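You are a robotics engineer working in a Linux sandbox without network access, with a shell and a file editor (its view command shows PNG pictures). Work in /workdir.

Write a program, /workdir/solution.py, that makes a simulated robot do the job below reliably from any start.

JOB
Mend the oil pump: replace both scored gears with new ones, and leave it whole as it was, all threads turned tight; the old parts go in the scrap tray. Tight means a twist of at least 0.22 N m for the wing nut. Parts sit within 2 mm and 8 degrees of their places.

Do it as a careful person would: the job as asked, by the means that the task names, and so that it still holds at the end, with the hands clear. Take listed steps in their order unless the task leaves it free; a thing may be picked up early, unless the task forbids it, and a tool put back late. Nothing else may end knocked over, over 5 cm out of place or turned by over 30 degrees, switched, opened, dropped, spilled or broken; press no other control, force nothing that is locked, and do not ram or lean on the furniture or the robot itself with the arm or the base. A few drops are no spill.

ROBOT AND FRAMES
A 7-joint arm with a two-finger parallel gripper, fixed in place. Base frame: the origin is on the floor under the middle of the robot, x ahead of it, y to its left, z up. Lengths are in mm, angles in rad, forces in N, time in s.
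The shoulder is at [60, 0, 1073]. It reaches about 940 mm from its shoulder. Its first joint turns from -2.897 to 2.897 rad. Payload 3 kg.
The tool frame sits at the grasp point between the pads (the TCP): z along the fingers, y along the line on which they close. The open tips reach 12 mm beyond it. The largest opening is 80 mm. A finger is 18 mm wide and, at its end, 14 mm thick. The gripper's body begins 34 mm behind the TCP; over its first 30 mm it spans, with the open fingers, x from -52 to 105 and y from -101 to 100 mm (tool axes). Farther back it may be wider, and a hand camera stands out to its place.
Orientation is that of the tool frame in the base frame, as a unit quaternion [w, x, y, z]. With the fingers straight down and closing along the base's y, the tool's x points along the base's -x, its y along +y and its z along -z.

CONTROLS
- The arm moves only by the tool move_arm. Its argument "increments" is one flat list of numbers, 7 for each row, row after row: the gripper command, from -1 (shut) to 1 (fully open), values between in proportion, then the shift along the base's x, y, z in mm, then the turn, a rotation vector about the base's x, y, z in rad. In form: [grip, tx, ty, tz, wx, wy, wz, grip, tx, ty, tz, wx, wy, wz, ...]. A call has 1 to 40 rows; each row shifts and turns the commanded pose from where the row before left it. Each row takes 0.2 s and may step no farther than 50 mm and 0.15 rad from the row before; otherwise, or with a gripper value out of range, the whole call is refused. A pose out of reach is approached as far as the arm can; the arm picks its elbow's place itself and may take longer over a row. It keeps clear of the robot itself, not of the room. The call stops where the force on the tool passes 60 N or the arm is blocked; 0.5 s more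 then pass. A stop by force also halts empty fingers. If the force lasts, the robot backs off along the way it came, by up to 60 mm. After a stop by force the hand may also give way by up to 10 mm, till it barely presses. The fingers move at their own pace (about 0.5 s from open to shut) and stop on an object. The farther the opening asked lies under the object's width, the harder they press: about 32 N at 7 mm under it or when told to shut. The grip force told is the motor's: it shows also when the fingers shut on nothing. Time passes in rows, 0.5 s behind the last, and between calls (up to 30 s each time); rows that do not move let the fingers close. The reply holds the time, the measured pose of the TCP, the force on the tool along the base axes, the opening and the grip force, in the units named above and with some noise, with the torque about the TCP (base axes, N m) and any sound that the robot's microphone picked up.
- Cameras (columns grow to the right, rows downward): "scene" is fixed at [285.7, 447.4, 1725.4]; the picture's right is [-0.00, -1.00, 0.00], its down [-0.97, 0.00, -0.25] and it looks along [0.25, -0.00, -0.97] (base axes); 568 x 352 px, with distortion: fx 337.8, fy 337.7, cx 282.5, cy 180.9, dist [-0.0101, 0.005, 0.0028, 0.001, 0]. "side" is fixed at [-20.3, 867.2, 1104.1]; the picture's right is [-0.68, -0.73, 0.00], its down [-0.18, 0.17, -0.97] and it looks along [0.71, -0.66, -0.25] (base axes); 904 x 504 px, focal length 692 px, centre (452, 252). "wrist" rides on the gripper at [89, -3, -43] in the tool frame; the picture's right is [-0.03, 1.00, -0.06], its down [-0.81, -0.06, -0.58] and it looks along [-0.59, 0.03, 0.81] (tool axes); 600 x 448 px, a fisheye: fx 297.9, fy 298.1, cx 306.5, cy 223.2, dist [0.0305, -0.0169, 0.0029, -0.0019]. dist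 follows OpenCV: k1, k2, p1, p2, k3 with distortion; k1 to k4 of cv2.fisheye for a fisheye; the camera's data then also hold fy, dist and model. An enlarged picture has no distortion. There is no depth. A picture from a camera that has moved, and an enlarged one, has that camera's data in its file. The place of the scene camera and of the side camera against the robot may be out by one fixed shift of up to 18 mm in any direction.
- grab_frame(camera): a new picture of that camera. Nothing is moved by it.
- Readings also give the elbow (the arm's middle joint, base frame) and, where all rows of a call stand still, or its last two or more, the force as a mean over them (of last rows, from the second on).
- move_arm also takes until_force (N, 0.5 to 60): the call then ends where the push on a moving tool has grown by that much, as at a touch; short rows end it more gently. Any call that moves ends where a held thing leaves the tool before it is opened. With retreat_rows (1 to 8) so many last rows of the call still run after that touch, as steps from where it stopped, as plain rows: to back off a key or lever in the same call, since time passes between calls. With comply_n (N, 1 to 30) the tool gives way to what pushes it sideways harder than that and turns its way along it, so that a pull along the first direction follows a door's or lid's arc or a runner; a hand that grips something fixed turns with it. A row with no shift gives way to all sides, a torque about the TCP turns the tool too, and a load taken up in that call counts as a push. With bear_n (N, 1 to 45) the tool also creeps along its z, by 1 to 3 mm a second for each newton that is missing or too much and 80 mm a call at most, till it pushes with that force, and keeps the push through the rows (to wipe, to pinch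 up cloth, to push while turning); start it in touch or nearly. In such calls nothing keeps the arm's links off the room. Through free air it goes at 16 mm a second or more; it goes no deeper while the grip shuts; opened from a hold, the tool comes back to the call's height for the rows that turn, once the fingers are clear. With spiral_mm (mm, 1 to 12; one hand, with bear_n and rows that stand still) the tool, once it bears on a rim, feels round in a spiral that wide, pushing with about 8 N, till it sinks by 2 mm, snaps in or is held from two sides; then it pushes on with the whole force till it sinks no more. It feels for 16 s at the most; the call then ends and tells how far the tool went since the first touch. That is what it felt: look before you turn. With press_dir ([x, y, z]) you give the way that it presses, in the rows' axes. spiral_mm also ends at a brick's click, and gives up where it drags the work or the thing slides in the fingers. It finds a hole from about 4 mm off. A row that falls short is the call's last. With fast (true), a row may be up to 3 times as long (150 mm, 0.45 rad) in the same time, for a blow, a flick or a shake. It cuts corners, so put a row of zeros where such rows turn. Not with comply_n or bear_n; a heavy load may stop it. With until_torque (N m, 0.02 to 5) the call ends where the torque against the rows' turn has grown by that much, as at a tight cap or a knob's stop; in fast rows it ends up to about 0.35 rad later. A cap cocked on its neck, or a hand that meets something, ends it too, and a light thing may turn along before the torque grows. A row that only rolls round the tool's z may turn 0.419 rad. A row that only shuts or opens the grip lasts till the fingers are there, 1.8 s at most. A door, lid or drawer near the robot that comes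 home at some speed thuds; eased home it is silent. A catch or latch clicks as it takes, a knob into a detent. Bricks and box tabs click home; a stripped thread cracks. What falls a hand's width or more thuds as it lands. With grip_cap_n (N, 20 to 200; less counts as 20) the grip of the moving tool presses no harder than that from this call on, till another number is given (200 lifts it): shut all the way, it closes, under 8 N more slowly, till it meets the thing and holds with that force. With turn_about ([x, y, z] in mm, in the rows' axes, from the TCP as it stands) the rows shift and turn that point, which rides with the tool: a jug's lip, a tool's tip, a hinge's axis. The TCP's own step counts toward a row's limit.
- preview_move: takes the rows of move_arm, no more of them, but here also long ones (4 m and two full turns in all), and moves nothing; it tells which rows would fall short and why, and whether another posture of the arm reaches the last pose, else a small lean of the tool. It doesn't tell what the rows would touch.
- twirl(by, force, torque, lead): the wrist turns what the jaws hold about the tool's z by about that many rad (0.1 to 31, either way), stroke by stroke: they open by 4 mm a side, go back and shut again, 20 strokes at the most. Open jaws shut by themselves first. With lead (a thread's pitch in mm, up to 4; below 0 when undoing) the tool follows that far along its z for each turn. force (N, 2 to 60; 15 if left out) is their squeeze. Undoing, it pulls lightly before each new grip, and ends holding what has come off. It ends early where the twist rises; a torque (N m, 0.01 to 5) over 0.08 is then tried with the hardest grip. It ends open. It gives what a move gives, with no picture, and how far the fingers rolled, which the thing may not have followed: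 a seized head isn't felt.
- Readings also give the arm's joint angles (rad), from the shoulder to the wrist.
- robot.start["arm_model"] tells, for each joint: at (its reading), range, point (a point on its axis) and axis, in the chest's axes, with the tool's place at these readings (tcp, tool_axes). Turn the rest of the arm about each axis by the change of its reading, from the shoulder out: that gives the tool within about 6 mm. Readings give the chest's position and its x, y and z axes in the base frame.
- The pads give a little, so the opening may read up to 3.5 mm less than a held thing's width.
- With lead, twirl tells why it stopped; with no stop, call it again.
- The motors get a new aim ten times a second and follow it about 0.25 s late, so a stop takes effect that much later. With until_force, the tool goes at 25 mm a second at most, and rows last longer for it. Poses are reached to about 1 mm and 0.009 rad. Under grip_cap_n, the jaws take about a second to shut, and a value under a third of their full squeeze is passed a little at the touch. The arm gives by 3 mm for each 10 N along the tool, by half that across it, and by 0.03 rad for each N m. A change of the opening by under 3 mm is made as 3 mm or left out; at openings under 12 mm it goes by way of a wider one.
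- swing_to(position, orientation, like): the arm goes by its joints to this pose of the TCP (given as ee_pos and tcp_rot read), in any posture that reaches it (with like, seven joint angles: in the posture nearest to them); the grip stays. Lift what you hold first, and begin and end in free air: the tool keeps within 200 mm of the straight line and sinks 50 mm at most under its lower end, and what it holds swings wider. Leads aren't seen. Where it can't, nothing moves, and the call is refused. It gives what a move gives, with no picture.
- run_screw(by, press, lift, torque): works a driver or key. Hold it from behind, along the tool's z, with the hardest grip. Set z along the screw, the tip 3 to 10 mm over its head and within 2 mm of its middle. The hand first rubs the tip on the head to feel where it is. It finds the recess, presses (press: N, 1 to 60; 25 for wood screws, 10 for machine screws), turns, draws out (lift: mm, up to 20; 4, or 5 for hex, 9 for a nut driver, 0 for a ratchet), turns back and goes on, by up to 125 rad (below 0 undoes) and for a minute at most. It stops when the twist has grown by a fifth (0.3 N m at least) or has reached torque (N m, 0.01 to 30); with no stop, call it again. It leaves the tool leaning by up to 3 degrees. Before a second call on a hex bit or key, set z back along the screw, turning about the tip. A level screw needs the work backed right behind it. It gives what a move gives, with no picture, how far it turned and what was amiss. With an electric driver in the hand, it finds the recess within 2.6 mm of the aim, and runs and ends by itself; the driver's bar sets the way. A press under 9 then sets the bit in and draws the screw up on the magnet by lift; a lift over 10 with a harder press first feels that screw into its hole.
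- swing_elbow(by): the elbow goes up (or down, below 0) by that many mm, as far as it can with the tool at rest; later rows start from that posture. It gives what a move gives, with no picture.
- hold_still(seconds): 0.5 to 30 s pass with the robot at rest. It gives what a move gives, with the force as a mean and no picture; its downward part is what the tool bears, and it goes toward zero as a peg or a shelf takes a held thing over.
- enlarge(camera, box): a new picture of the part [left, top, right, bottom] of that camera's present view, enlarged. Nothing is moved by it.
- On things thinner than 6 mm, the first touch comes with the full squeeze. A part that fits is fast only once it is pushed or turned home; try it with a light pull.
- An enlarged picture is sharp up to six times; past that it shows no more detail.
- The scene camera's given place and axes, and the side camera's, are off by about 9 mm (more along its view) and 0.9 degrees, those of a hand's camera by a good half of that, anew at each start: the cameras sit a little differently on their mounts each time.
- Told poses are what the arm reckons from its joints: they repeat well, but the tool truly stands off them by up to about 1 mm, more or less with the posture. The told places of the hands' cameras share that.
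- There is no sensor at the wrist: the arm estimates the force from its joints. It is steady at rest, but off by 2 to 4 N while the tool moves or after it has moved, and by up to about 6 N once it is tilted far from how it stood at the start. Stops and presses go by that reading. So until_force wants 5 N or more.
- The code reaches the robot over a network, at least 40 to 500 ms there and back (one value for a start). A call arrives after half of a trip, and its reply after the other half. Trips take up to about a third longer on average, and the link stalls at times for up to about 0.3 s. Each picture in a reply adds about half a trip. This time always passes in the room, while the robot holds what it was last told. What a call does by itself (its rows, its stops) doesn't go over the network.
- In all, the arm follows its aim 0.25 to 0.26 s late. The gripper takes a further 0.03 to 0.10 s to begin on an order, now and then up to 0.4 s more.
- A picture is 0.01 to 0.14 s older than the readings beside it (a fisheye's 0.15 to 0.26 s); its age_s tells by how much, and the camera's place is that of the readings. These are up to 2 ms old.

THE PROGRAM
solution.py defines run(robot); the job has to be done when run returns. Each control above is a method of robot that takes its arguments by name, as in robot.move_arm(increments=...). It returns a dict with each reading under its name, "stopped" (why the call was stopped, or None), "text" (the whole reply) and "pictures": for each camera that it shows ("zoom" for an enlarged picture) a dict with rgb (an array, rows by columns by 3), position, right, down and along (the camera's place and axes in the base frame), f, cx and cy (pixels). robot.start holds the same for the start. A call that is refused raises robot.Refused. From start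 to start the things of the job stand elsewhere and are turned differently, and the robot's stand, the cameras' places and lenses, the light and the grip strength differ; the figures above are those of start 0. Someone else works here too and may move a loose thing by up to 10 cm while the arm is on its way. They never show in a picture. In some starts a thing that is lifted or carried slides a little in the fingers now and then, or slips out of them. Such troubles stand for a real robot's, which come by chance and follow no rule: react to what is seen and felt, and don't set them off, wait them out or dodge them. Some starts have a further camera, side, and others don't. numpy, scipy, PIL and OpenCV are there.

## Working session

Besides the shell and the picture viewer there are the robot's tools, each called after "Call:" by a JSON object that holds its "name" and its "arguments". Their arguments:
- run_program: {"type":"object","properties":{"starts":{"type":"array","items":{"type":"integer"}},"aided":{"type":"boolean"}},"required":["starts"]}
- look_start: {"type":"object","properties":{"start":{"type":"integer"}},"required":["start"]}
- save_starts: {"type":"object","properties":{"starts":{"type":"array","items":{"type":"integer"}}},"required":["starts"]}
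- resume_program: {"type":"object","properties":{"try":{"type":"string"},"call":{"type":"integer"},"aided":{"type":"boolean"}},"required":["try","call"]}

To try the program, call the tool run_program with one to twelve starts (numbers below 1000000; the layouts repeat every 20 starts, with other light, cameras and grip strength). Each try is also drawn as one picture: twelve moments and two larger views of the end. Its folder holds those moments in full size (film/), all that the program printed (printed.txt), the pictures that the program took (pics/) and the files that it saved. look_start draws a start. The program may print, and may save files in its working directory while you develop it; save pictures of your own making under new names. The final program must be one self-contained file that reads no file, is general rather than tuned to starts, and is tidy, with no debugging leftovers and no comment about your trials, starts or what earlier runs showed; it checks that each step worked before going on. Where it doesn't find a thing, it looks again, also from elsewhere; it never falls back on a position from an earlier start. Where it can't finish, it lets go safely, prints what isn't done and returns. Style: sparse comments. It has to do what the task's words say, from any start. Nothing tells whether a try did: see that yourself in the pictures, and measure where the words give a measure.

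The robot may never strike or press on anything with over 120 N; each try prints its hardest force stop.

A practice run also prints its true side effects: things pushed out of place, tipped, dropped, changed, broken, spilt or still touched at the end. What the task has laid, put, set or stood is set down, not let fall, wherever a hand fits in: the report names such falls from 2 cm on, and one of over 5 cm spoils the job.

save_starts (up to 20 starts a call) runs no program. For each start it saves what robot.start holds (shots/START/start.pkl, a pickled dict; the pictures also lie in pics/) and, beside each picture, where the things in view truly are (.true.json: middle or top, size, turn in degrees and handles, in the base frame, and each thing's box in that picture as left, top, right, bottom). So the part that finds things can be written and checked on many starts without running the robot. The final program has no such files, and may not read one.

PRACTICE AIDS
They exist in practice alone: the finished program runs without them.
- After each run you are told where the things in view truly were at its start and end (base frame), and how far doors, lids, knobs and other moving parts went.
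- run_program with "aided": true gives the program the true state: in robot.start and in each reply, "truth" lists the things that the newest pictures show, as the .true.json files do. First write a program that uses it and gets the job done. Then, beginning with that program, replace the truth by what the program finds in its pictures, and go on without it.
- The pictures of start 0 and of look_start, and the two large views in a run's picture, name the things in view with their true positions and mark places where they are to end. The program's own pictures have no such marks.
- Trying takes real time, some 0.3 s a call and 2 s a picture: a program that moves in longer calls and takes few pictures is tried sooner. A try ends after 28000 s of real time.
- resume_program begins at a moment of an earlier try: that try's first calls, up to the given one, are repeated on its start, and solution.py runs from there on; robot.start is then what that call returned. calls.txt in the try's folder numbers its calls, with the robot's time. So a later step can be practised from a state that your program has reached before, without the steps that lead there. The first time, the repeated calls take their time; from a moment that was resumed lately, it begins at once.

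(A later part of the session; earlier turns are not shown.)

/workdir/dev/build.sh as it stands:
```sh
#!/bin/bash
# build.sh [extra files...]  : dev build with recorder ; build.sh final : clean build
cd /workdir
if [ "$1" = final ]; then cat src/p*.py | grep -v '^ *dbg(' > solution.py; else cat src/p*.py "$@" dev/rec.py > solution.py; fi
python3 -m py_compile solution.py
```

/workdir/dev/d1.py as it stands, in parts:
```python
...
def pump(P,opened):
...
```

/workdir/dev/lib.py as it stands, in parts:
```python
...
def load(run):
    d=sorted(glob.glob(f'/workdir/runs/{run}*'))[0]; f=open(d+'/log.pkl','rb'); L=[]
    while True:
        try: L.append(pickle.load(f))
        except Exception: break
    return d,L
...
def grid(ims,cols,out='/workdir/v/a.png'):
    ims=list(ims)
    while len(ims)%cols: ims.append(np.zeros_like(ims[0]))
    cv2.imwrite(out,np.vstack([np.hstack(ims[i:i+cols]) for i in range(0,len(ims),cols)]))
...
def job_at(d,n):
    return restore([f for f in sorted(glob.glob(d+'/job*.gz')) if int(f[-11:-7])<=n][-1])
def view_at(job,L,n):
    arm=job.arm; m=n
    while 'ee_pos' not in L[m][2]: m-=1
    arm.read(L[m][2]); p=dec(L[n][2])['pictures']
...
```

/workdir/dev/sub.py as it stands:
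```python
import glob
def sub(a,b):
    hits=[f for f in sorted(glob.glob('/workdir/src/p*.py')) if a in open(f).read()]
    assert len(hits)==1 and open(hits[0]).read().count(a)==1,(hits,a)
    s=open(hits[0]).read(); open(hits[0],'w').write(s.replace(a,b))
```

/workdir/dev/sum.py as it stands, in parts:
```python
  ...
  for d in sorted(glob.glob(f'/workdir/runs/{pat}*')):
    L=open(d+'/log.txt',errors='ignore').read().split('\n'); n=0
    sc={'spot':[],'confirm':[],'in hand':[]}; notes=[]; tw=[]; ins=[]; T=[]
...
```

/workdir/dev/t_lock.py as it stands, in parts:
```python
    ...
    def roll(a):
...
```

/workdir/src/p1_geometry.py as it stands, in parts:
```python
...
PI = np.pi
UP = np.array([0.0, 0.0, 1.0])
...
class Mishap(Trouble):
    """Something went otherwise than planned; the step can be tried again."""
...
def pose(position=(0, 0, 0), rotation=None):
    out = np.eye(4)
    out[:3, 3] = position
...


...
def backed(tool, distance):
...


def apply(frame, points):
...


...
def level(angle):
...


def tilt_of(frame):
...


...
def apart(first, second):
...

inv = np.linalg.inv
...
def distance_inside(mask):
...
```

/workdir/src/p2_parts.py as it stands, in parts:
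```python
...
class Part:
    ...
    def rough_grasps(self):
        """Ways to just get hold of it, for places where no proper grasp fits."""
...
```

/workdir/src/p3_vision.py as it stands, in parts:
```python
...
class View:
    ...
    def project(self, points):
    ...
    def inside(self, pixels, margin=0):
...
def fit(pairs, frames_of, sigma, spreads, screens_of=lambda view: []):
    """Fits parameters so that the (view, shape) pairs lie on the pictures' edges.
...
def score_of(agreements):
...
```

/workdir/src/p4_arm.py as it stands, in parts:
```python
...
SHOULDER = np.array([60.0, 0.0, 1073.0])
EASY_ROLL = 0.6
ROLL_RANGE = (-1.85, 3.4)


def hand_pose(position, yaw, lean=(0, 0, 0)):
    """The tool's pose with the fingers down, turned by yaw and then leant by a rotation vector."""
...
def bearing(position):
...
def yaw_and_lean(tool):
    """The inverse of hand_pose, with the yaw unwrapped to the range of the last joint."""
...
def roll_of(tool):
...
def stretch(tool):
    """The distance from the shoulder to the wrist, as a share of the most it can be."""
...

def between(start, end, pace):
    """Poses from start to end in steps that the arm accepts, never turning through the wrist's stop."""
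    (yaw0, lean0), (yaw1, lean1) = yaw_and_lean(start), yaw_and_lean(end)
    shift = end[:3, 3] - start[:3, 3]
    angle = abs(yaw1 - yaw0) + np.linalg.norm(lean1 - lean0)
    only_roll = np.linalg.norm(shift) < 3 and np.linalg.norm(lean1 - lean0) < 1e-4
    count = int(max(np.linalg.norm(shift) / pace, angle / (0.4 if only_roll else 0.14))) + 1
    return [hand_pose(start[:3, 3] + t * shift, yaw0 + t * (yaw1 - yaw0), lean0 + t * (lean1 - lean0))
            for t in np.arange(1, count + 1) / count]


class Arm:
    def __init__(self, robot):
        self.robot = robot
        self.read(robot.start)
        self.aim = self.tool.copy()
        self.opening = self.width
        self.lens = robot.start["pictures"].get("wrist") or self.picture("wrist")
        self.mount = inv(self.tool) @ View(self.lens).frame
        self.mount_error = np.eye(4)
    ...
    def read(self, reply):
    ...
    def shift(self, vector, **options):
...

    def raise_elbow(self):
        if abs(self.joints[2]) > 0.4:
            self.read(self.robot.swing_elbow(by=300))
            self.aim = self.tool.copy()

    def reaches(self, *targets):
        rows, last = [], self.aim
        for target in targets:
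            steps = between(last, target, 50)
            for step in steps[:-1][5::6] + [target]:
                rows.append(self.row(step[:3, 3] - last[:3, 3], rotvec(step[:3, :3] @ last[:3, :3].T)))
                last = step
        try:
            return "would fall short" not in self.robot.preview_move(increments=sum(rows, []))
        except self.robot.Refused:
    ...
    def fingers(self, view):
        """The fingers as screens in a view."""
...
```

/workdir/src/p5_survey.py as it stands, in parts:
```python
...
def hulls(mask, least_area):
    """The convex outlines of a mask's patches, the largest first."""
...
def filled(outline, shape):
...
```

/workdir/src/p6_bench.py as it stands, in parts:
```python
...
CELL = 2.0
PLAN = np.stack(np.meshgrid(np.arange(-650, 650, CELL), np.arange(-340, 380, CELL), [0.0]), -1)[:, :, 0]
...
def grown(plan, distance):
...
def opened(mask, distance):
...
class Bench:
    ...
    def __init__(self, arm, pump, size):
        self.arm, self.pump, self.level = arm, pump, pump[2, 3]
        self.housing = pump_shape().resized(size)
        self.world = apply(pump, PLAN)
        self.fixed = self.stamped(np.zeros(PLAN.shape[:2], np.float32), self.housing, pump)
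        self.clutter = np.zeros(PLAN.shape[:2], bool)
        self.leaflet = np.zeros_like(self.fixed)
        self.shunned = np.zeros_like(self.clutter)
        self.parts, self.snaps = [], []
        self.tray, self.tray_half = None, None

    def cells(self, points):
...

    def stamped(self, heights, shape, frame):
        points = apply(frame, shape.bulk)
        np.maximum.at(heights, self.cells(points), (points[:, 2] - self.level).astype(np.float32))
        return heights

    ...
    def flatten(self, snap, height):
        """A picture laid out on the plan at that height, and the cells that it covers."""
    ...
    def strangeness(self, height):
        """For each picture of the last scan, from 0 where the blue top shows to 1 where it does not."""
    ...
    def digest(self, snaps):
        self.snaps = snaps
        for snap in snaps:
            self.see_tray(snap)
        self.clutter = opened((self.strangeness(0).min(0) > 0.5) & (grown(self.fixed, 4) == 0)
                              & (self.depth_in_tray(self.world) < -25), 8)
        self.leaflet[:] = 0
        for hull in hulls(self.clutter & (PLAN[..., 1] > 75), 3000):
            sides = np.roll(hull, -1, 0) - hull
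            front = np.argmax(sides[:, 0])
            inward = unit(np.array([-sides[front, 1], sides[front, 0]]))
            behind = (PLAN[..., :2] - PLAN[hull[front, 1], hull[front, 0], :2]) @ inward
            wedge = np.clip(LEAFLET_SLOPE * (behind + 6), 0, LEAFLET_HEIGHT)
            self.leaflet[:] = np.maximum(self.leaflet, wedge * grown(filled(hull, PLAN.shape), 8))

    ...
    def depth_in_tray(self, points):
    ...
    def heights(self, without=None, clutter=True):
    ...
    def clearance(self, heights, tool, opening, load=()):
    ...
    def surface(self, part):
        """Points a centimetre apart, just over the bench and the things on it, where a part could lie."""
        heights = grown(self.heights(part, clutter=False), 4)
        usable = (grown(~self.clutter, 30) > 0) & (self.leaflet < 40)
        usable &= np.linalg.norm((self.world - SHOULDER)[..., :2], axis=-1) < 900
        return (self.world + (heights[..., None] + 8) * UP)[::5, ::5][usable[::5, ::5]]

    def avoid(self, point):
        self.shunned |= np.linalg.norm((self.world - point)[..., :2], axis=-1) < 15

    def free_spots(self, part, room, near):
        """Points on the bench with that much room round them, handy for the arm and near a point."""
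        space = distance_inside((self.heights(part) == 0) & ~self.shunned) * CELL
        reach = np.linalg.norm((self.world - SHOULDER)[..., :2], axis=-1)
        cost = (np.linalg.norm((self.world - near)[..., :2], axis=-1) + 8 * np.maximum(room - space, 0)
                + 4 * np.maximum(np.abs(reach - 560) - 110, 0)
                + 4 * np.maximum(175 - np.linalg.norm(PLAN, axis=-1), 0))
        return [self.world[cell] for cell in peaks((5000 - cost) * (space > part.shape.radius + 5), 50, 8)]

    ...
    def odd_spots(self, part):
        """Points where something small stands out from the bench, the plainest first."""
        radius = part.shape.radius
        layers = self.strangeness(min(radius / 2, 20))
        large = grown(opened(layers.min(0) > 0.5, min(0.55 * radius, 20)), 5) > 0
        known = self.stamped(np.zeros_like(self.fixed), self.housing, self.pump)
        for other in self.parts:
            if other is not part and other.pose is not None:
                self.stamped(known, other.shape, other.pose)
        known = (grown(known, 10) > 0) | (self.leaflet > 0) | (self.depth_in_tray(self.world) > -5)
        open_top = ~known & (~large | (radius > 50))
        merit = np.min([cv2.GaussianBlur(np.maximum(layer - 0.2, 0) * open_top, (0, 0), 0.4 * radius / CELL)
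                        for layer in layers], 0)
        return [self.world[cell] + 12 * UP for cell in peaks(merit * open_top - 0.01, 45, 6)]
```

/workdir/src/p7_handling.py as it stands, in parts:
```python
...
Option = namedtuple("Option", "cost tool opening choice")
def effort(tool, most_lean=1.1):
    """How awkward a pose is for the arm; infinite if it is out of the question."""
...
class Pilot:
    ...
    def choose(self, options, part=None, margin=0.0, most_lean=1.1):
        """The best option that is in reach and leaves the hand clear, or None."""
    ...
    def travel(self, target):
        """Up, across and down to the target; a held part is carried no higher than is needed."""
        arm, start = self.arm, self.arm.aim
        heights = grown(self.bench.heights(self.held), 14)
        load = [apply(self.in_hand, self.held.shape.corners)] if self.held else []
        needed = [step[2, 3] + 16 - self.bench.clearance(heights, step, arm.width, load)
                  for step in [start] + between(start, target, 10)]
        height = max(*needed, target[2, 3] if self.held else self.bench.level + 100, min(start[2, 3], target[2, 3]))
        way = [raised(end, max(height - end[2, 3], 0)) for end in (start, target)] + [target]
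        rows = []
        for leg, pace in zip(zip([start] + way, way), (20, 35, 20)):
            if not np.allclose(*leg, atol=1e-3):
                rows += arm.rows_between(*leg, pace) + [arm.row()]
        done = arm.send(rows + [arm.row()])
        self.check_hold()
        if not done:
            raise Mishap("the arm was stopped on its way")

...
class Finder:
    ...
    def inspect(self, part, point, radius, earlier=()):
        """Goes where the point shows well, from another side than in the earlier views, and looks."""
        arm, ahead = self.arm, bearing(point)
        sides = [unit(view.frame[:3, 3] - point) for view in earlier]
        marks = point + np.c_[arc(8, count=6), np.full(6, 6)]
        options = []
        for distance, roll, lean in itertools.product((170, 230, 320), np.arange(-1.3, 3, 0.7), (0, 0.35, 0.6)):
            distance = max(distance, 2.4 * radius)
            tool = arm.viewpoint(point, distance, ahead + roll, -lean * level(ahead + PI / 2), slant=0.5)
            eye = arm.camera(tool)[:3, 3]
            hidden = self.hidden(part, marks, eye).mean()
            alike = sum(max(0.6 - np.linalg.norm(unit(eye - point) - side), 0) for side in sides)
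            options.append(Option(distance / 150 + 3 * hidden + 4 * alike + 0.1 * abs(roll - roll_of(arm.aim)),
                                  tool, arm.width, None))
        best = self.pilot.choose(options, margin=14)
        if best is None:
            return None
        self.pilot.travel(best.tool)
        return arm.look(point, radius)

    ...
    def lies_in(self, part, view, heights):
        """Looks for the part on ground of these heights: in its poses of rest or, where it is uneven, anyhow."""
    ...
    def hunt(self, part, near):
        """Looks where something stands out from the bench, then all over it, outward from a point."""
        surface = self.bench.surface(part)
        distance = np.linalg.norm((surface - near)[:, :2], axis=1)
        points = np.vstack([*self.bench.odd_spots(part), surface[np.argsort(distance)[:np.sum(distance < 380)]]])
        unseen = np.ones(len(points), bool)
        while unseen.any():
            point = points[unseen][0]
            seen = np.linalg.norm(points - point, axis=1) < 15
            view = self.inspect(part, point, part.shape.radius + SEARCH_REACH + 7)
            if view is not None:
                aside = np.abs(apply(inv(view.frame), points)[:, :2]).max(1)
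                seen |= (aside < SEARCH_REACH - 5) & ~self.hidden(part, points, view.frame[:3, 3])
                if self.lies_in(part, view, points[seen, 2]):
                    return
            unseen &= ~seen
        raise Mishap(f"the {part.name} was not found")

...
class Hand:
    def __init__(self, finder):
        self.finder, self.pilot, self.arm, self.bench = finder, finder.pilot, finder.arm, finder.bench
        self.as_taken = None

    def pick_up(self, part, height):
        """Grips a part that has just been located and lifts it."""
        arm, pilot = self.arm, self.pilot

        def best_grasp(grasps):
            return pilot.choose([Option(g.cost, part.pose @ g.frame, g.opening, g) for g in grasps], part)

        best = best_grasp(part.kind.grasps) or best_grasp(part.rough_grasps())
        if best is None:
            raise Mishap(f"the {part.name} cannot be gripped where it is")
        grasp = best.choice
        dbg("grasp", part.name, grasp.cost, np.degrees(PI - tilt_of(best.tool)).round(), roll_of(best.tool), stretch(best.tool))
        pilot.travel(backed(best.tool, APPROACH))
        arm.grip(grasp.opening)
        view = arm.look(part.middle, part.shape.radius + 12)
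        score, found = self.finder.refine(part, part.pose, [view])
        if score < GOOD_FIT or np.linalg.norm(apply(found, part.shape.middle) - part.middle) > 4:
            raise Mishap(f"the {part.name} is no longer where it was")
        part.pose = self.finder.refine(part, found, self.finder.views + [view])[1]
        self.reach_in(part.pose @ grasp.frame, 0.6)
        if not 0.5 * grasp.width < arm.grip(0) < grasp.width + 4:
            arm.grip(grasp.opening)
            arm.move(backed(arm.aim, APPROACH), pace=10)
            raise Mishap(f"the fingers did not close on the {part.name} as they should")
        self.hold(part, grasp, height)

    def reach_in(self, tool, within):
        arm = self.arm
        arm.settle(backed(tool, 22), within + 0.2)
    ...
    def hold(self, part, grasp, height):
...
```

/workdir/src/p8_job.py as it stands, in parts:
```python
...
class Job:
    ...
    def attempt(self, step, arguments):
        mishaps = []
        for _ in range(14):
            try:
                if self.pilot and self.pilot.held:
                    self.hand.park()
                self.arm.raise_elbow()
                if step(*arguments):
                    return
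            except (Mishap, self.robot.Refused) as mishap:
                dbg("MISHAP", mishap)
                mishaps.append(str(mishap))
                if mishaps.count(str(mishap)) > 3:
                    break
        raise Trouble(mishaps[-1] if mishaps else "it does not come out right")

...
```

View /workdir/v/a.png

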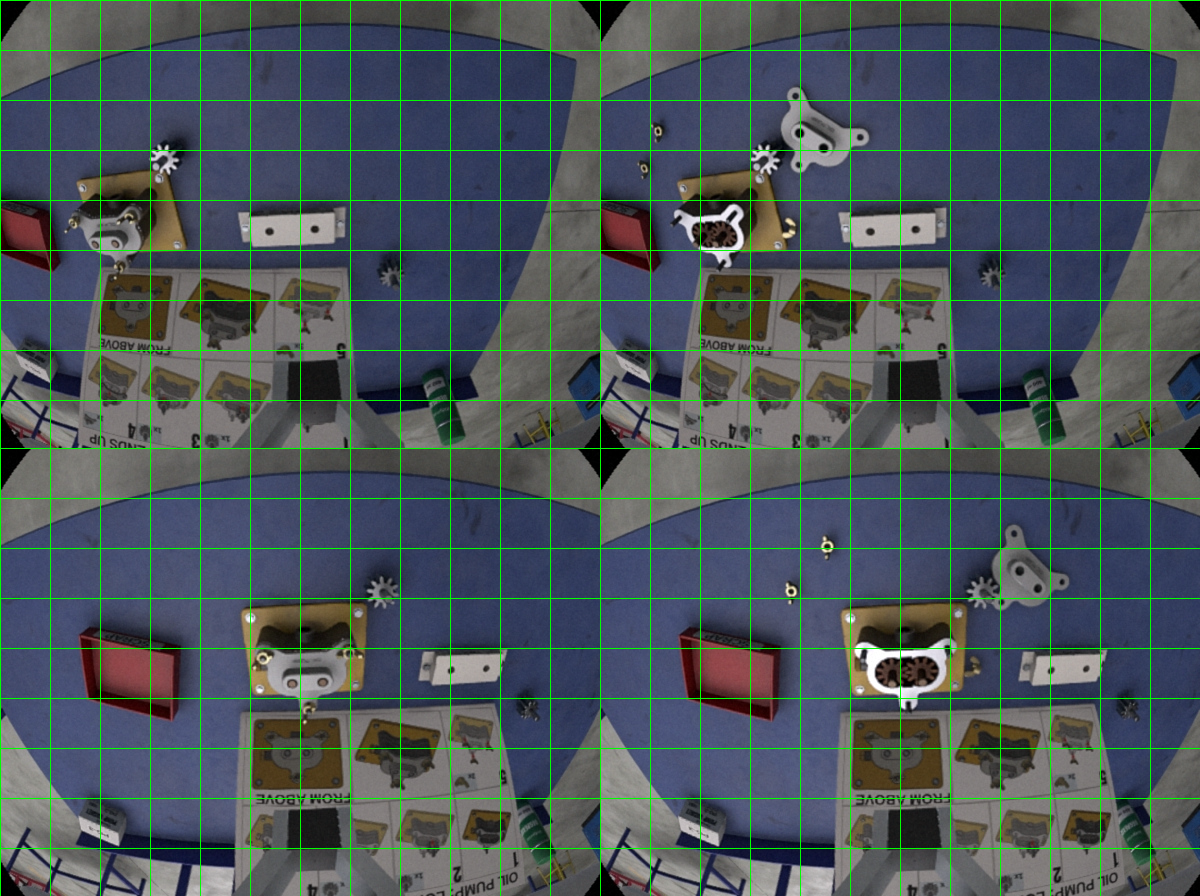

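```bash
cd /workdir && cat > dev/cal_check.py <<'E'
# per-view offset of the housing against the survey
exec(open('/workdir/dev/lib.py').read())
d,L=load(sys.argv[1])
for n in range(int(sys.argv[2]),min(len(L),int(sys.argv[3]))):
    if 'zoom' not in L[n][2]['pictures'] or L[n][1].get('camera')!='wrist': continue
    job=job_at(d,max(n,40)); v=view_at(job,L,n); B=job.bench
    if not v.inside(v.project(B.pump[:3,3]+60*UP)): continue
    x,ag=fit([(v,B.housing)],lambda x:[inv(v.frame)@pose(x)@B.pump],[5,5,5],(2,1.4,1,.7,.5,.35),lambda v:job.arm.fingers(v))
    m=inv(v.tool)@v.told
    print(n,'%.2f'%score_of(ag),'tool',v.tool[:3,3],'roll %.2f'%roll_of(v.tool),'off pump',B.pump[:3,:3].T@x,'cam',v.frame[:3,:3].T@x,'mount',m[:3,3],job.arm.joints[2], L[n][2]['pictures']['zoom'].get('age_s'))
E
python3 dev/cal_check.py 019_start108 0 500
```

```text
4 0.52 tool [ 434.8  330.  1046.7] roll 0.01 off pump [-0.01 -0.16  0.26] cam [-0.  -0.  -0.3] mount [ 91.36   3.04 -43.03] 0.159 0.214
6 0.46 tool [462.8 366.  887.8] roll -0.01 off pump [-0.03 -0.03  0.16] cam [ 0.03  0.11 -0.11] mount [ 91.53   3.09 -43.18] 0.019 0.219
8 0.49 tool [504.7 437.2 908.1] roll -1.45 off pump [-0.2  -0.04  0.13] cam [-0.03 -0.11 -0.21] mount [ 91.65   3.27 -43.4 ] -0.127 0.214
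10 0.41 tool [540.8 371.1 899. ] roll 0.07 off pump [ 0.49  0.03 -0.1 ] cam [-0.49  0.12 -0.02] mount [ 91.28   3.33 -43.04] 0.223 0.197
12 0.45 tool [492.3 431.1 905.4] roll 0.45 off pump [-0.67 -0.12  0.18] cam [ 0.59  0.27 -0.29] mount [ 91.28   3.16 -43.27] 0.047 0.199
14 0.45 tool [542.8 405.  906.9] roll 1.53 off pump [-0.09  0.03 -0.04] cam [-0.01  0.06  0.08] mount [ 91.44   3.17 -43.3 ] 0.291 0.2
16 0.46 tool [535.4 423.2 908.6] roll 2.70 off pump [ 0.1  -0.16  0.06] cam [ 0.17  0.1  -0.02] mount [ 91.59   3.22 -43.16] 0.506 0.211
162 0.41 tool [538.6 372.6 914.4] roll 0.78 off pump [ 0.01  0.03 -0.21] cam [-0.03 -0.09  0.19] mount [ 91.31   3.2  -42.93] -0.171 0.211
368 0.52 tool [526.7 404.7 964.5] roll 0.82 off pump [ 0.14 -0.05 -0.2 ] cam [-0.08 -0.21  0.1 ] mount [ 91.38   3.14 -43.2 ] 0.499 0.194
371 0.53 tool [522.8 417.3 946.3] roll -0.60 off pump [0.07 0.03 0.02] cam [-0.03  0.07  0.02] mount [ 91.45   3.29 -42.9 ] 0.286 0.21
375 0.45 tool [523.2 412.2 851. ] roll 1.67 off pump [ 0.07 -0.15 -0.09] cam [ 0.15 -0.11  0.04] mount [ 91.64   3.37 -43.27] 0.59 0.221
431 0.59 tool [499.5 437.9 892.3] roll 1.47 off pump [-1.78 -0.94 -2.01] cam [1.21 0.3  2.56] mount [ 91.49   3.11 -43.14] -1.847 0.193
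434 0.51 tool [518.7 438.1 891. ] roll 0.10 off pump [-2.14 -1.19 -2.27] cam [ 2.08 -2.23  1.35] mount [ 91.73   3.19 -42.93] -1.808 0.196
438 0.54 tool [518.6 438.3 889.9] roll 0.10 off pump [-1.82 -1.09 -2.15] cam [ 1.77 -2.08  1.3 ] mount [ 91.76   2.94 -43.13] -1.81 0.197
441 0.55 tool [497.  438.  889.6] roll 1.47 off pump [-2.02 -1.07 -1.88] cam [1.39 0.54 2.56] mount [ 91.74   3.41 -42.98] -1.728 0.214
445 0.55 tool [508.  441.2 890.9] roll 0.78 off pump [-1.93 -1.16 -2.12] cam [ 2.18 -0.84  2.02] mount [ 91.52   3.49 -43.26] -1.803 0.217
448 0.52 tool [524.5 427.3 890.1] roll -0.58 off pump [-1.94 -1.28 -2.08] cam [ 0.6  -3.    0.63] mount [ 91.69   2.95 -42.92] -1.88 0.207
452 0.55 tool [518.1 437.6 890.6] roll 0.09 off pump [-1.9  -0.9  -1.95] cam [ 1.85 -1.82  1.21] mount [ 91.41   3.28 -43.48] -1.819 0.201
455 0.55 tool [497.  439.1 890.8] roll 1.47 off pump [-1.78 -0.8  -2.09] cam [1.07 0.27 2.63] mount [ 91.72   3.1  -43.03] -1.731 0.217
```

```bash
cd /workdir && cat > /tmp/o.py <<'E'
exec(open('/workdir/dev/lib.py').read())
d,L=load('019_start108')
for n in range(385,440):
    r=L[n][2]
    if 'ee_pos' in r: print(n,L[n][0][:5],r['ee_pos'],r['joint angles'],r['elbow'])
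for d in sorted(glob.glob('/workdir/runs/01[679]*')):
    _,L=load(d.split('/')[-1]); Q=np.array([r['joint angles'] for _,_,r in L if 'joint angles' in r]); print(d[-12:],Q.min(0),Q.max(0))
E
python3 /tmp/o.py; grep -n "SHORTEST_THREAD" src/p8_job.py
```

```text
385 move_ [248.2, 472.1, 775.8] [0.733, 0.515, 0.391, 2.314, -0.524, 0.394, 0.257] [204.0, 172.0, 1310.2]
387 move_ [251.4, 457.5, 919.4] [0.517, 0.106, 0.653, 2.405, -0.105, 0.654, -0.026] [121.0, 92.1, 1380.1]
389 move_ [260.1, 525.6, 1072.0] [0.553, 0.054, 0.663, 2.012, -0.038, 1.086, 0.41] [103.0, 86.0, 1385.1]
391 move_ [458.4, 342.3, 1072.3] [0.311, -0.072, 0.393, 2.145, 0.031, 1.061, -0.138] [101.0, 46.0, 1394.0]
393 move_ [656.7, 159.7, 1072.0] [0.096, 0.211, 0.18, 1.794, -0.042, 1.138, -0.536] [204.0, 28.9, 1364.9]
396 move_ [721.6, -263.9, 964.4] [-0.262, 0.616, -0.152, 1.463, 0.096, 1.072, -0.159] [296.9, -76.0, 1284.1]
399 move_ [687.2, -234.2, 964.3] [-0.227, 0.476, -0.15, 1.689, 0.08, 0.983, -0.155] [269.0, -61.0, 1316.0]
402 move_ [653.8, -204.3, 964.2] [-0.197, 0.354, -0.145, 1.88, 0.061, 0.913, -0.145] [240.1, -47.9, 1340.9]
405 move_ [-149.7, 547.8, 964.4] [2.391, 0.267, -0.475, 2.046, 0.161, 0.866, -0.218] [-27.0, 133.1, 1358.9]
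408 move_ [-117.0, 515.8, 964.0] [2.388, 0.147, -0.494, 2.199, 0.098, 0.815, -0.182] [1.0, 108.9, 1375.0]
411 move_ [619.2, -174.6, 963.9] [1.623, -0.916, -1.7, 1.979, -0.991, 1.229, 0.508] [154.8, -253.0, 1257.1]
414 move_ [238.6, 426.7, 960.1] [2.646, -0.677, -1.442, 2.428, -0.827, 1.007, 0.48] [266.1, -18.1, 1326.1]
417 move_ [233.0, 391.4, 960.3] [2.484, -0.719, -1.326, 2.536, -0.852, 1.016, 0.501] [261.9, -54.9, 1323.9]
420 move_ [206.7, 444.8, 959.9] [2.745, -0.66, -1.461, 2.41, -0.81, 0.998, 0.466] [264.0, 4.1, 1328.0]
423 move_ [285.1, 408.4, 960.4] [2.553, -0.679, -1.454, 2.416, -0.826, 1.009, 0.471] [264.1, -38.0, 1325.1]
426 move_ [344.7, 441.9, 882.7] [2.826, -0.953, -1.77, 2.217, -1.143, 1.075, -0.785] [338.9, -6.1, 1243.0]
428 swing [344.7, 442.5, 883.2] [2.859, -0.838, -1.826, 2.225, -1.045, 0.983, -0.831] [321.0, 7.0, 1269.1]
430 move_ [499.5, 437.9, 892.3] [2.861, -1.059, -1.847, 1.862, -1.126, 1.194, -0.836] [357.0, -4.0, 1207.9]
433 move_ [518.7, 438.1, 891.0] [2.857, -1.148, -1.808, 1.799, -1.19, 1.264, 0.545] [367.0, -6.1, 1185.0]
435 swing [518.7, 438.1, 891.0] [2.857, -1.148, -1.808, 1.799, -1.19, 1.264, 0.543] [367.0, -6.1, 1185.0]
437 move_ [518.6, 438.3, 889.9] [2.859, -1.148, -1.81, 1.798, -1.192, 1.264, 0.543] [367.0, -6.1, 1185.0]
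016_start101 [-0.22 -0.65 -0.54  0.77 -0.66 -0.02 -2.81] [0.79 1.27 0.69 2.56 0.53 1.44 1.41]
016_start111 [-0.5  -0.36 -0.68  0.97 -0.74  0.02 -2.73] [1.09 1.15 0.83 2.47 0.62 1.3  1.38]
016_start113 [-0.3  -0.16 -0.9   0.99 -0.76 -0.34 -2.72] [1.56 1.23 0.81 2.54 0.83 1.39 1.22]
016_start115 [-0.26 -0.56 -0.83  0.78 -0.69 -0.36 -2.71] [1.44 1.24 0.79 2.61 0.74 1.36 1.25]
017_start202 [-0.35 -0.17 -0.9   0.89 -0.89 -0.11 -2.62] [1.62 1.11 0.98 2.6  0.84 1.19 1.34]
017_start203 [-0.07 -0.07 -0.5   0.81 -0.61 -0.12 -2.75] [1.13 1.22 0.64 2.2  0.56 1.47 1.33]
017_start204 [-0.23 -0.21 -0.88  0.95 -0.76 -0.05 -2.63] [1.54 1.09 0.86 2.49 0.79 1.19 1.24]
017_start206 [-0.49 -0.64 -1.06  1.24 -0.95 -0.09 -2.53] [1.67 1.02 1.09 2.69 0.97 1.23 1.46]
017_start207 [-0.26 -0.3  -0.28  1.33 -0.76 -0.04 -2.54] [0.92 0.98 0.83 2.44 0.4  1.24 1.31]
017_start208 [-0.21 -0.16 -0.9   1.28 -0.87 -0.08 -2.59] [1.65 1.07 0.95 2.57 0.85 1.13 1.44]
017_start210 [-0.42 -0.47 -0.94  1.35 -0.94 -0.12 -2.48] [1.68 0.94 1.02 2.66 0.9  1.17 1.51]
017_start212 [-1.27 -0.51 -0.89  1.19 -0.9  -0.15 -2.38] [0.61 1.03 0.95 2.62 0.84 1.16 1.53]
017_start214 [-0.07 -0.   -0.57  0.78 -0.57  0.11 -2.76] [1.41 1.25 0.59 2.18 0.7  1.33 1.44]
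017_start216 [-1.33 -0.4  -0.96  0.91 -0.86 -0.09 -2.79] [0.66 1.16 0.93 2.59 0.87 1.25 1.31]
017_start217 [-0.04 -0.38 -0.75  0.89 -0.73 -0.31 -2.66] [1.38 1.34 0.79 2.34 0.71 1.22 1.5 ]
017_start218 [-0.26 -0.22 -0.81  1.02 -0.71 -0.04 -2.56] [1.31 1.09 0.76 2.49 0.76 1.22 1.28]
019_start100 [-0.33 -1.72 -2.41  0.95 -1.96 -0.02 -2.51] [2.86 1.12 0.82 3.03 0.62 1.76 1.39]
019_start102 [-0.32 -0.24 -0.93  0.99 -0.87 -0.22 -2.75] [1.72 1.11 0.95 2.55 0.87 1.2  1.41]
019_start103 [-0.23 -0.34 -0.85  0.72 -0.87 -0.11 -2.83] [1.46 1.32 0.72 2.44 0.51 1.54 2.  ]
019_start104 [-0.33 -0.47 -0.86  0.92 -0.81 -0.49 -2.37] [1.54 1.1  1.07 2.52 0.79 1.27 1.47]
019_start106 [-1.83 -0.36 -0.39  1.5  -1.26 -0.09 -2.51] [0.78 1.67 2.17 3.04 0.38 1.72 1.48]
019_start108 [-0.26 -1.24 -1.88  0.83 -1.29 -0.06 -2.71] [2.86 1.19 0.97 2.54 0.34 1.42 1.48]
019_start109 [-0.44 -0.27 -0.62  1.32 -0.91 -0.15 -2.75] [1.31 0.85 1.   2.68 0.59 1.09 1.53]
019_start110 [-0.5  -1.61 -2.36  1.24 -1.88 -0.11 -2.77] [2.86 0.83 1.03 3.04 0.67 1.64 1.49]
6:SHORTEST_THREAD = 4.0
54:        if nut.over_seat() > SHORTEST_THREAD:
64:            if nut.over_seat() > SHORTEST_THREAD and self.comes_off():
```

```bash
cd /workdir && cat >> dev/lib.py <<'E'
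def rescan(job,d,L,n):
    ns=[int(l.split()[0]) for l in open(d+'/log.txt',errors='ignore') if 'snap<scan' in l]; ns=[m for m in ns if m<=n][-3:]; snaps=[]
    for m in ns:
        rgb,tool=view_at(job,L,m); snaps.append((rgb,np.pad(np.ones(np.subtract(rgb.shape[:2],6),np.uint8),3),tool))
    job.bench.digest(snaps)
def plan_image(B,part=None):
    h=B.heights(part); im=cv2.applyColorMap(np.clip(np.sqrt(h)*15,0,255).astype(np.uint8),cv2.COLORMAP_JET); return im[::-1].copy()
E
cat > /tmp/o.py <<'E'
exec(open('/workdir/dev/lib.py').read())
ims=[]
for run in ('019_start100','019_start103','019_start110'):
    d,L=load(run); job=job_at(d,len(L)); rescan(job,d,L,len(L)); B=job.bench
    ims+=[plan_image(B),B.flatten(B.snaps[1],0)[0][::-1,:,::-1].copy()]
grid(ims,2)
E
python3 /tmp/o.py | grep -v tray
```

```text
(no output)
```

View /workdir/v/a.png

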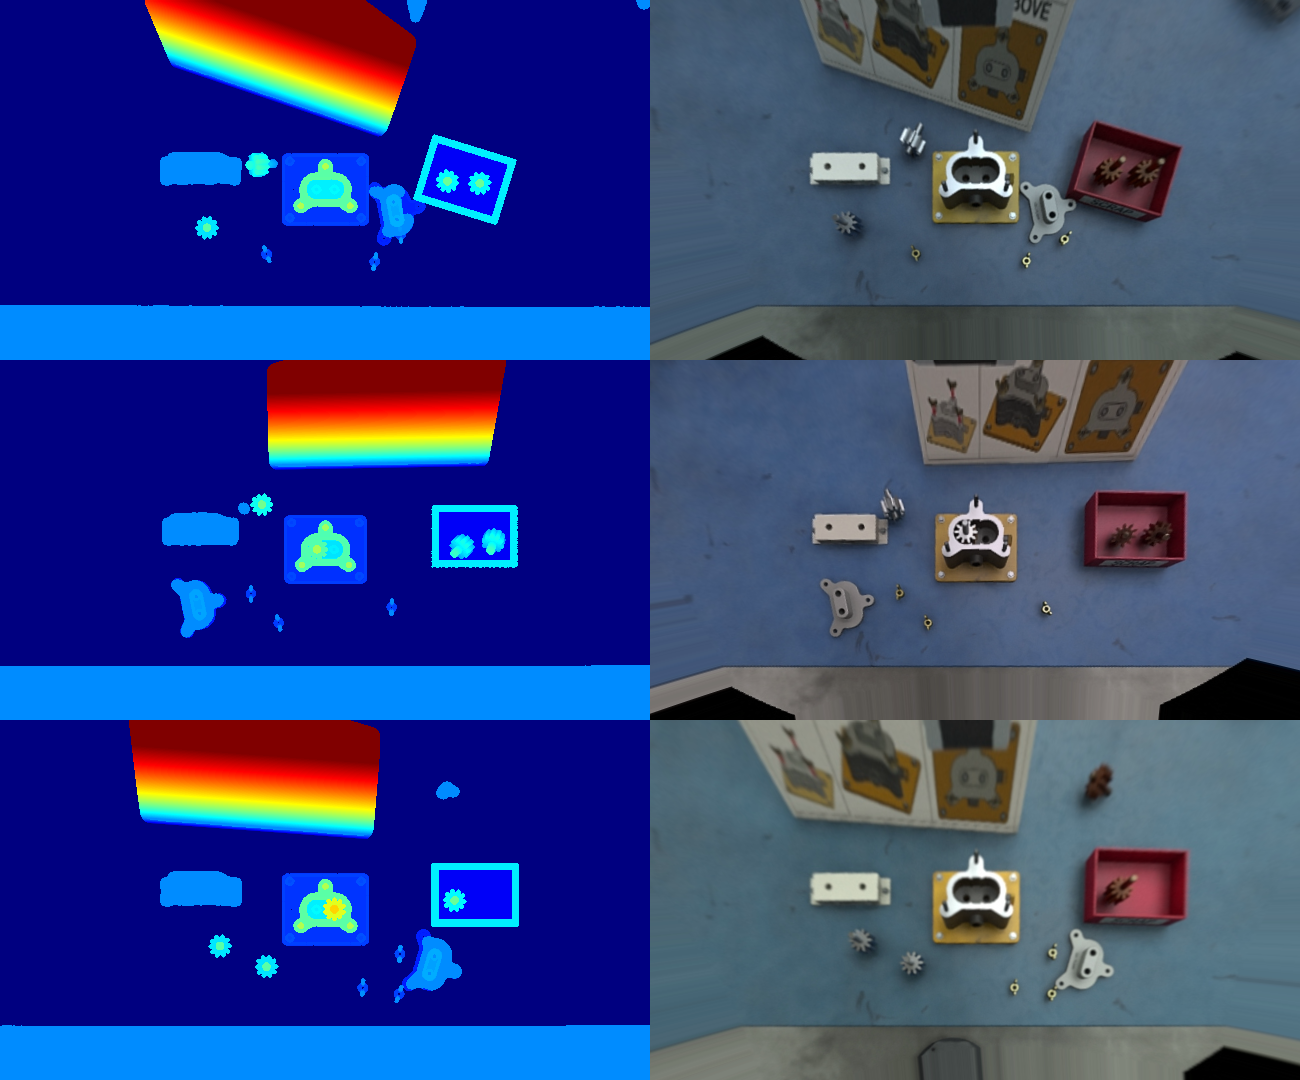

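```bash
cd /workdir && cat > /tmp/o.py <<'E'
exec(open('/workdir/dev/lib.py').read())
import re
out={}
for run,pick in (('019_start100',None),('019_start103',None),('019_start110',None)):
    d,L=load(run); job=job_at(d,len(L)); part=job.pilot.held; job.pilot.held=None; rescan(job,d,L,len(L)); B=job.bench; F=job.finder
    n=max(i for i in range(len(L)) if 'zoom' in L[i][2]['pictures']); v=view_at(job,L,n); F.inspect=lambda *a,**k:None
    F.lies_in(part,v,np.array([B.level+8.]))
    out[run]=part.pose
    print(run,apply(inv(B.pump),part.middle),'r',apart(part.middle,SHOULDER))
    H=B.heights(part,False)
    for nm,G in (('proper',part.kind.grasps),('rough',part.rough_grasps())):
        T=[part.pose@g.frame for g in G]
        e=np.array([effort(t)<np.inf for t in T]); c=np.array([min(B.clearance(H,backed(t,b),g.opening) for b in (0,15,32))>0 and PI-tilt_of(t)<1.1 for t,g in zip(T,G)])
        print(nm,len(G),e.sum(),c.sum(),(e&c).sum(),'min stretch of clear',min([stretch(t) for t,k in zip(T,c) if k] or [9]))
    print([l.strip()[-150:] for l in open(d+'/log.txt',errors='ignore') if 'best_grasp' in l][-2:])
pickle.dump(out,open('/workdir/dev/stuck.pkl','wb'))
E
python3 /tmp/o.py | grep -v "^#"
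```

```text
019_start100 [-116.3    84.77   21.75] r 727.2371277157617
proper 580 108 3 2 min stretch of clear 0.9343521103008433
rough 2640 1643 1003 663 min stretch of clear 0.7946792968609802
["rasp<pick_up<fit_gear<attempt<work  ['would fall short: row 1, 2 (row 1: joint 1, 2 at its end (1 is at the shoulder); short by 29.0 mm and 0.209 ra']", "rasp<pick_up<fit_gear<attempt<work  ['would fall short: row 1, 2 (row 1: joint 1 at its end (1 is at the shoulder); short by 33.0 mm and 0.227 rad; ']"]
019_start103 [-155.49   61.89   20.64] r 771.9612670425212
proper 580 62 22 7 min stretch of clear 0.8571933108514321
rough 2640 1297 1807 949 min stretch of clear 0.8298861004409508
["998 t1768 prev reaches<choose<best_grasp<pick_up<fit_gear<attempt<work  ['every row is in reach']", "1012 t1783 prev reaches<choose<best_grasp<pick_up<fit_gear<attempt<work  ['every row is in reach']"]
019_start110 [235.41 225.22  21.23] r 867.6500851075663
proper 580 20 34 0 min stretch of clear 1.0254594996137902
rough 2640 229 1633 42 min stretch of clear 0.9590326137328893
["sp<pick_up<scrap_gear<attempt<work  ['would fall short: row 1, 2, 3 (row 1: joint 1, 2 at its end (1 is at the shoulder); short by 10.0 mm and 0.14 ']", "sp<pick_up<scrap_gear<attempt<work  ['would fall short: row 1, 2, 3, 4 (row 1: joint 1, 2 at its end (1 is at the shoulder); short by 4.0 mm and 0.0']"]
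```

```bash
cd /workdir && cat > /tmp/e.py <<'E'
exec(open('/workdir/dev/sub.py').read())
s=open('/workdir/src/p4_arm.py').read()
a=s.index('def between('); b=s.index('class Arm:')
sub(s[a:b],'''def between(start, end, pace):
    """Poses from start to end in steps that the arm accepts: round the shoulder, never through the wrist's stop."""
    first, last = (np.r_[(apart(tool[:3, 3], SHOULDER), bearing(tool[:3, 3]), tool[2, 3], *yaw_and_lean(tool))]
                   for tool in (start, end))
    out, around, up, yaw, *lean = last - first
    length, tip = np.linalg.norm([out, around * max(first[0], last[0]), up]), np.linalg.norm(lean)
    count = int(max(length / pace, (abs(yaw) + tip) / (0.4 if length < 3 and tip < 1e-4 else 0.14))) + 1
    return [hand_pose((*(SHOULDER + out * level(around))[:2], up), yaw, lean)
            for out, around, up, yaw, *lean in np.linspace(first, last, count + 1)[1:]]


''')
sub('''    def raise_elbow(self):
        if abs(self.joints[2]) > 0.4:
            self.read(self.robot.swing_elbow(by=300))
            self.aim = self.tool.copy()
''','''    def raise_elbow(self):
        """Keeps the arm in the posture that the hand camera is calibrated in."""
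        if abs(self.joints[2]) > 0.4:
            self.read(self.robot.swing_elbow(by=300))
            self.aim = self.tool.copy()
        if abs(self.joints[2]) > 1.2:
            self.shift((SHOULDER[2] + 30 - self.aim[2, 3]) * UP)
            ahead = bearing(self.aim[:3, 3])
            home = hand_pose(SHOULDER + 480 * level(ahead) + 30 * UP, ahead)
            orientation = np.roll(Rotation.from_matrix(home[:3, :3]).as_quat(), 1)
            self.read(self.robot.swing_to(position=home[:3, 3].tolist(), orientation=orientation.tolist(),
                                          like=[float(ahead), *ELBOW_UP]))
            self.aim = self.tool.copy()
''')
sub('ROLL_RANGE = (-1.85, 3.4)\n','ROLL_RANGE = (-1.85, 3.4)\nELBOW_UP = (-0.2, 0.0, 2.25, 0.0, 1.1, 0.0)\n')
sub('''        self.clutter = np.zeros(PLAN.shape[:2], bool)
''','''        self.top = np.ones(PLAN.shape[:2], bool)
        self.clutter = np.ones_like(self.top)
''')
sub('''        self.clutter = opened((self.strangeness(0).min(0) > 0.5) & (grown(self.fixed, 4) == 0)
                              & (self.depth_in_tray(self.world) < -25), 8)
        self.leaflet[:] = 0
        for hull in hulls(self.clutter & (PLAN[..., 1] > 75), 3000):''','''        bare = self.strangeness(0).min(0) < 0.5
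        for hull in hulls(opened(bare, 20), 0)[:1]:
            self.top = distance_inside(filled(hull, PLAN.shape)) * CELL > 4
        standing = opened(~bare & (grown(self.fixed, 4) == 0) & (self.depth_in_tray(self.world) < -25), 8)
        self.clutter &= standing & (grown(opened(standing, 20), 20) > 0)
        self.leaflet[:] = 0
        for hull in hulls(standing & self.top & (PLAN[..., 1] > 75), 3000):''')
sub('''        usable = (grown(~self.clutter, 30) > 0) & (self.leaflet < 40)
        usable &= np.linalg.norm((self.world - SHOULDER)[..., :2], axis=-1) < 900
''','''        usable = self.top & (self.leaflet < 40) & (self.distances(SHOULDER) < 950)
''')
sub('''        open_top = ~known & (~large | (radius > 50))''','''        open_top = self.top & ~known & (~large | (radius > 50)) & (self.distances(SHOULDER) < 1000)''')
sub('''    def stamped(self, heights, shape, frame):''','''    def distances(self, point):
        return np.linalg.norm((self.world - point)[..., :2], axis=-1)

    def stamped(self, heights, shape, frame):''')
sub('''np.linalg.norm((self.world - point)[..., :2], axis=-1) < 15''','''self.distances(point) < 15''')
sub('''        space = distance_inside((self.heights(part) == 0) & ~self.shunned) * CELL
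        reach = np.linalg.norm((self.world - SHOULDER)[..., :2], axis=-1)
        cost = (np.linalg.norm((self.world - near)[..., :2], axis=-1) + 8 * np.maximum(room - space, 0)
                + 4 * np.maximum(np.abs(reach - 560) - 110, 0)
''','''        space = distance_inside((self.heights(part) == 0) & self.top & ~self.shunned) * CELL
        cost = (self.distances(near) + 8 * np.maximum(room - space, 0)
                + 4 * np.maximum(np.abs(self.distances(SHOULDER) - 560) - 110, 0)
''')
sub('''        needed = [step[2, 3] + 16 - self.bench.clearance(heights, step, arm.width, load)''',
    '''        needed = [step[2, 3] + (16 if self.held else 50) - self.bench.clearance(heights, step, arm.width, load)''')
sub('''            point = points[unseen][0]
''','''            self.arm.raise_elbow()
            point = points[unseen][0]
''')
s=open('/workdir/src/p7_handling.py').read()
a=s.index('\n        def best_grasp(grasps):'); b=s.index('        if best is None:\n            raise Mishap(f"the {part.name} cannot be gripped')
sub(s[a:b],'''        options = []
        for grasp in part.kind.grasps + part.rough_grasps():
            tool = part.pose @ grasp.frame
            failures = sum(np.linalg.norm((tool - other)[:3, 3]) < 15 and abs(tool[:3, 1] @ other[:3, 1]) > 0.9
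                           for other in self.failed)
            options.append(Option(grasp.cost + 4 * failures ** 2, tool, grasp.opening, grasp))
        best = pilot.choose(options, part)
''')
sub('''        self.as_taken = None
''','''        self.as_taken, self.failed = None, []
''')
sub('''        self.reach_in(part.pose @ grasp.frame, 0.6)
''','''        self.failed.append(best.tool)
        self.reach_in(part.pose @ grasp.frame, 0.6)
''')
sub('''        self.hold(part, grasp, height)

''','''        self.hold(part, grasp, height)
        self.failed.clear()

''')
E
python3 /tmp/e.py && cat > /tmp/o.py <<'E'
exec(open('/workdir/dev/lib.py').read())
def dbg(*a): pass
ims=[]
for d in sorted(glob.glob('/workdir/runs/01[579]*'))[:]+sorted(glob.glob('/workdir/runs/016*')):
    if int(d.split('start')[1])%20 in [k for k,_ in ims]: continue
    d,L=load(d.split('/')[-1]); job=job_at(d,35); B=job.bench; B.clutter[:]=True; B.top=B.clutter.copy(); rescan(job,d,L,40)
    im=plan_image(B)[::-1].copy(); im[~B.top]//=2
    for part,col in ((job.new[0],(255,255,255)),(job.cover,(0,0,255)),(job.nuts[0],(0,255,0))):
        for i,p in enumerate(B.odd_spots(part)):
            r,c=B.cells(p); cv2.circle(im,(int(c),int(r)),int(part.shape.radius/2),col,2)
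    cv2.putText(im,d[-8:],(4,350),0,.9,(0,255,255),2)
    ims.append((int(d.split('start')[1])%20,cv2.resize(im,None,fx=.6,fy=.6,interpolation=cv2.INTER_AREA)))
grid([i for _,i in ims],4)
E
python3 /tmp/o.py
```

```text
(no output)
```

View /workdir/v/a.png

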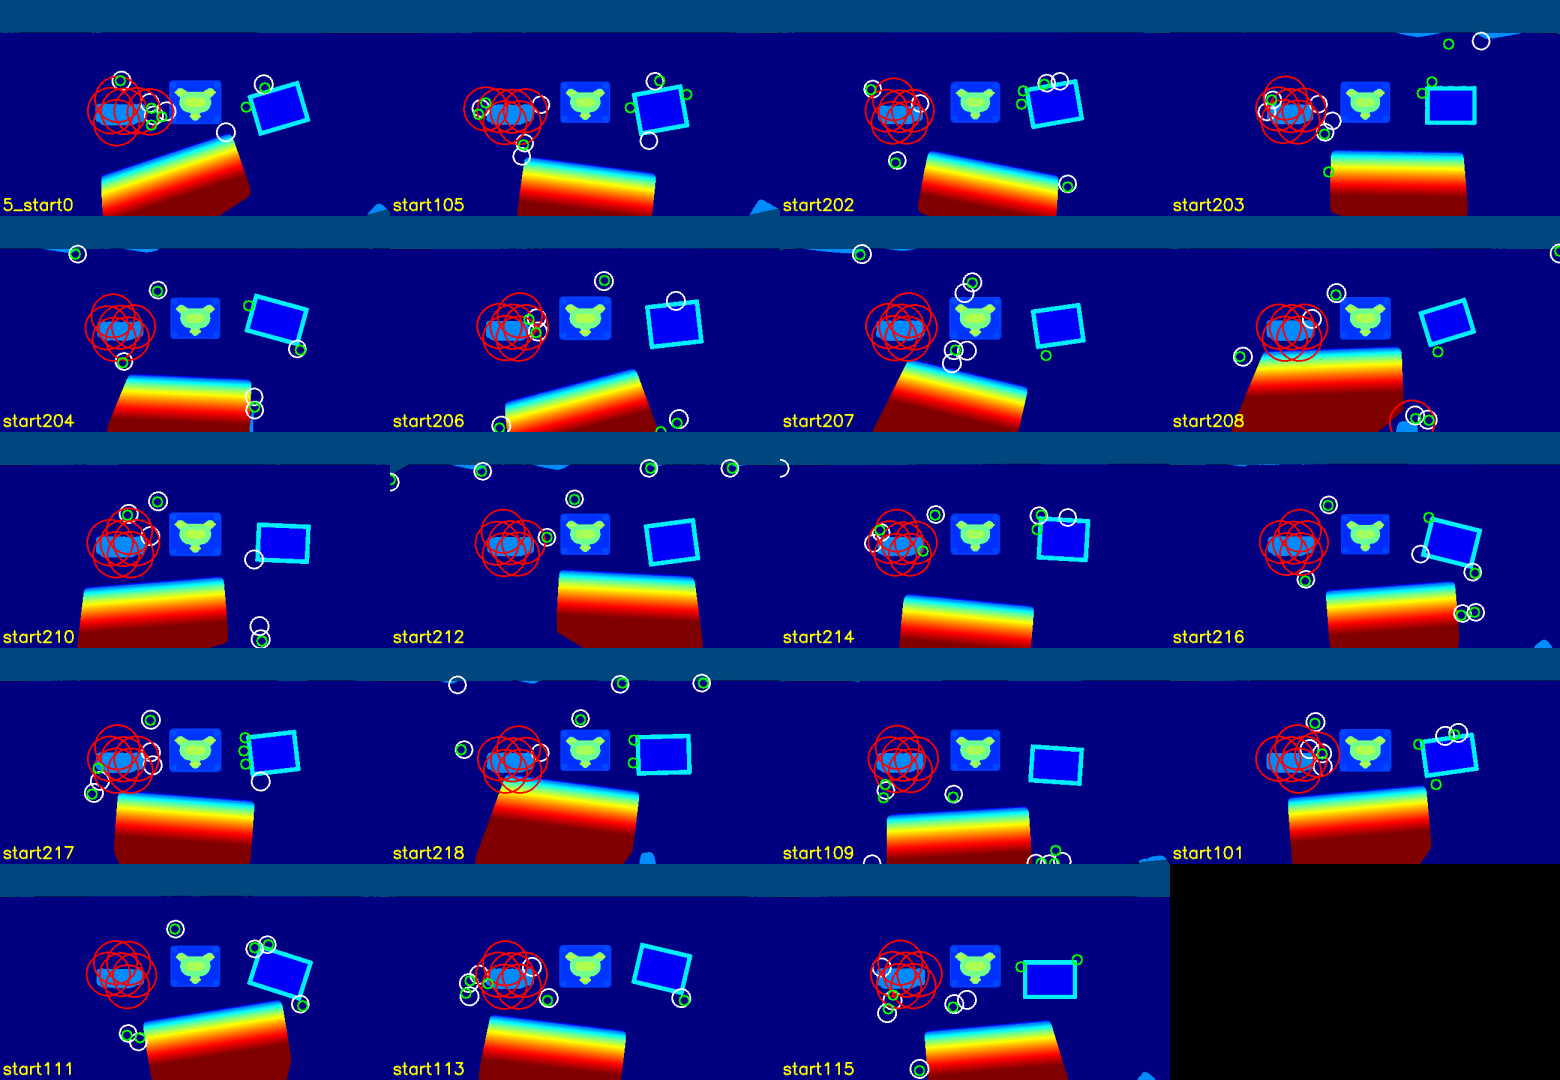

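```bash
cd /workdir && cat > /tmp/e.py <<'E'
exec(open('/workdir/dev/sub.py').read())
sub('''        large = grown(opened(layers.min(0) > 0.5, min(0.55 * radius, 20)), 5) > 0
''','''        large = grown(opened(layers.min(0) > 0.5, min(0.55 * radius, 20)), 5) & grown(self.clutter, 16)
''')
sub('''~known & (~large | (radius > 50)) &''','''~known & (large == 0) &''')
E
python3 /tmp/e.py; cat > dev/t_post.py <<'E'

def run(robot):
    arm = Arm(robot); print(arm.joints); arm.raise_elbow(); print(arm.joints, arm.tool)
E
dev/build.sh dev/t_post.py
```

```text
(no output)
```

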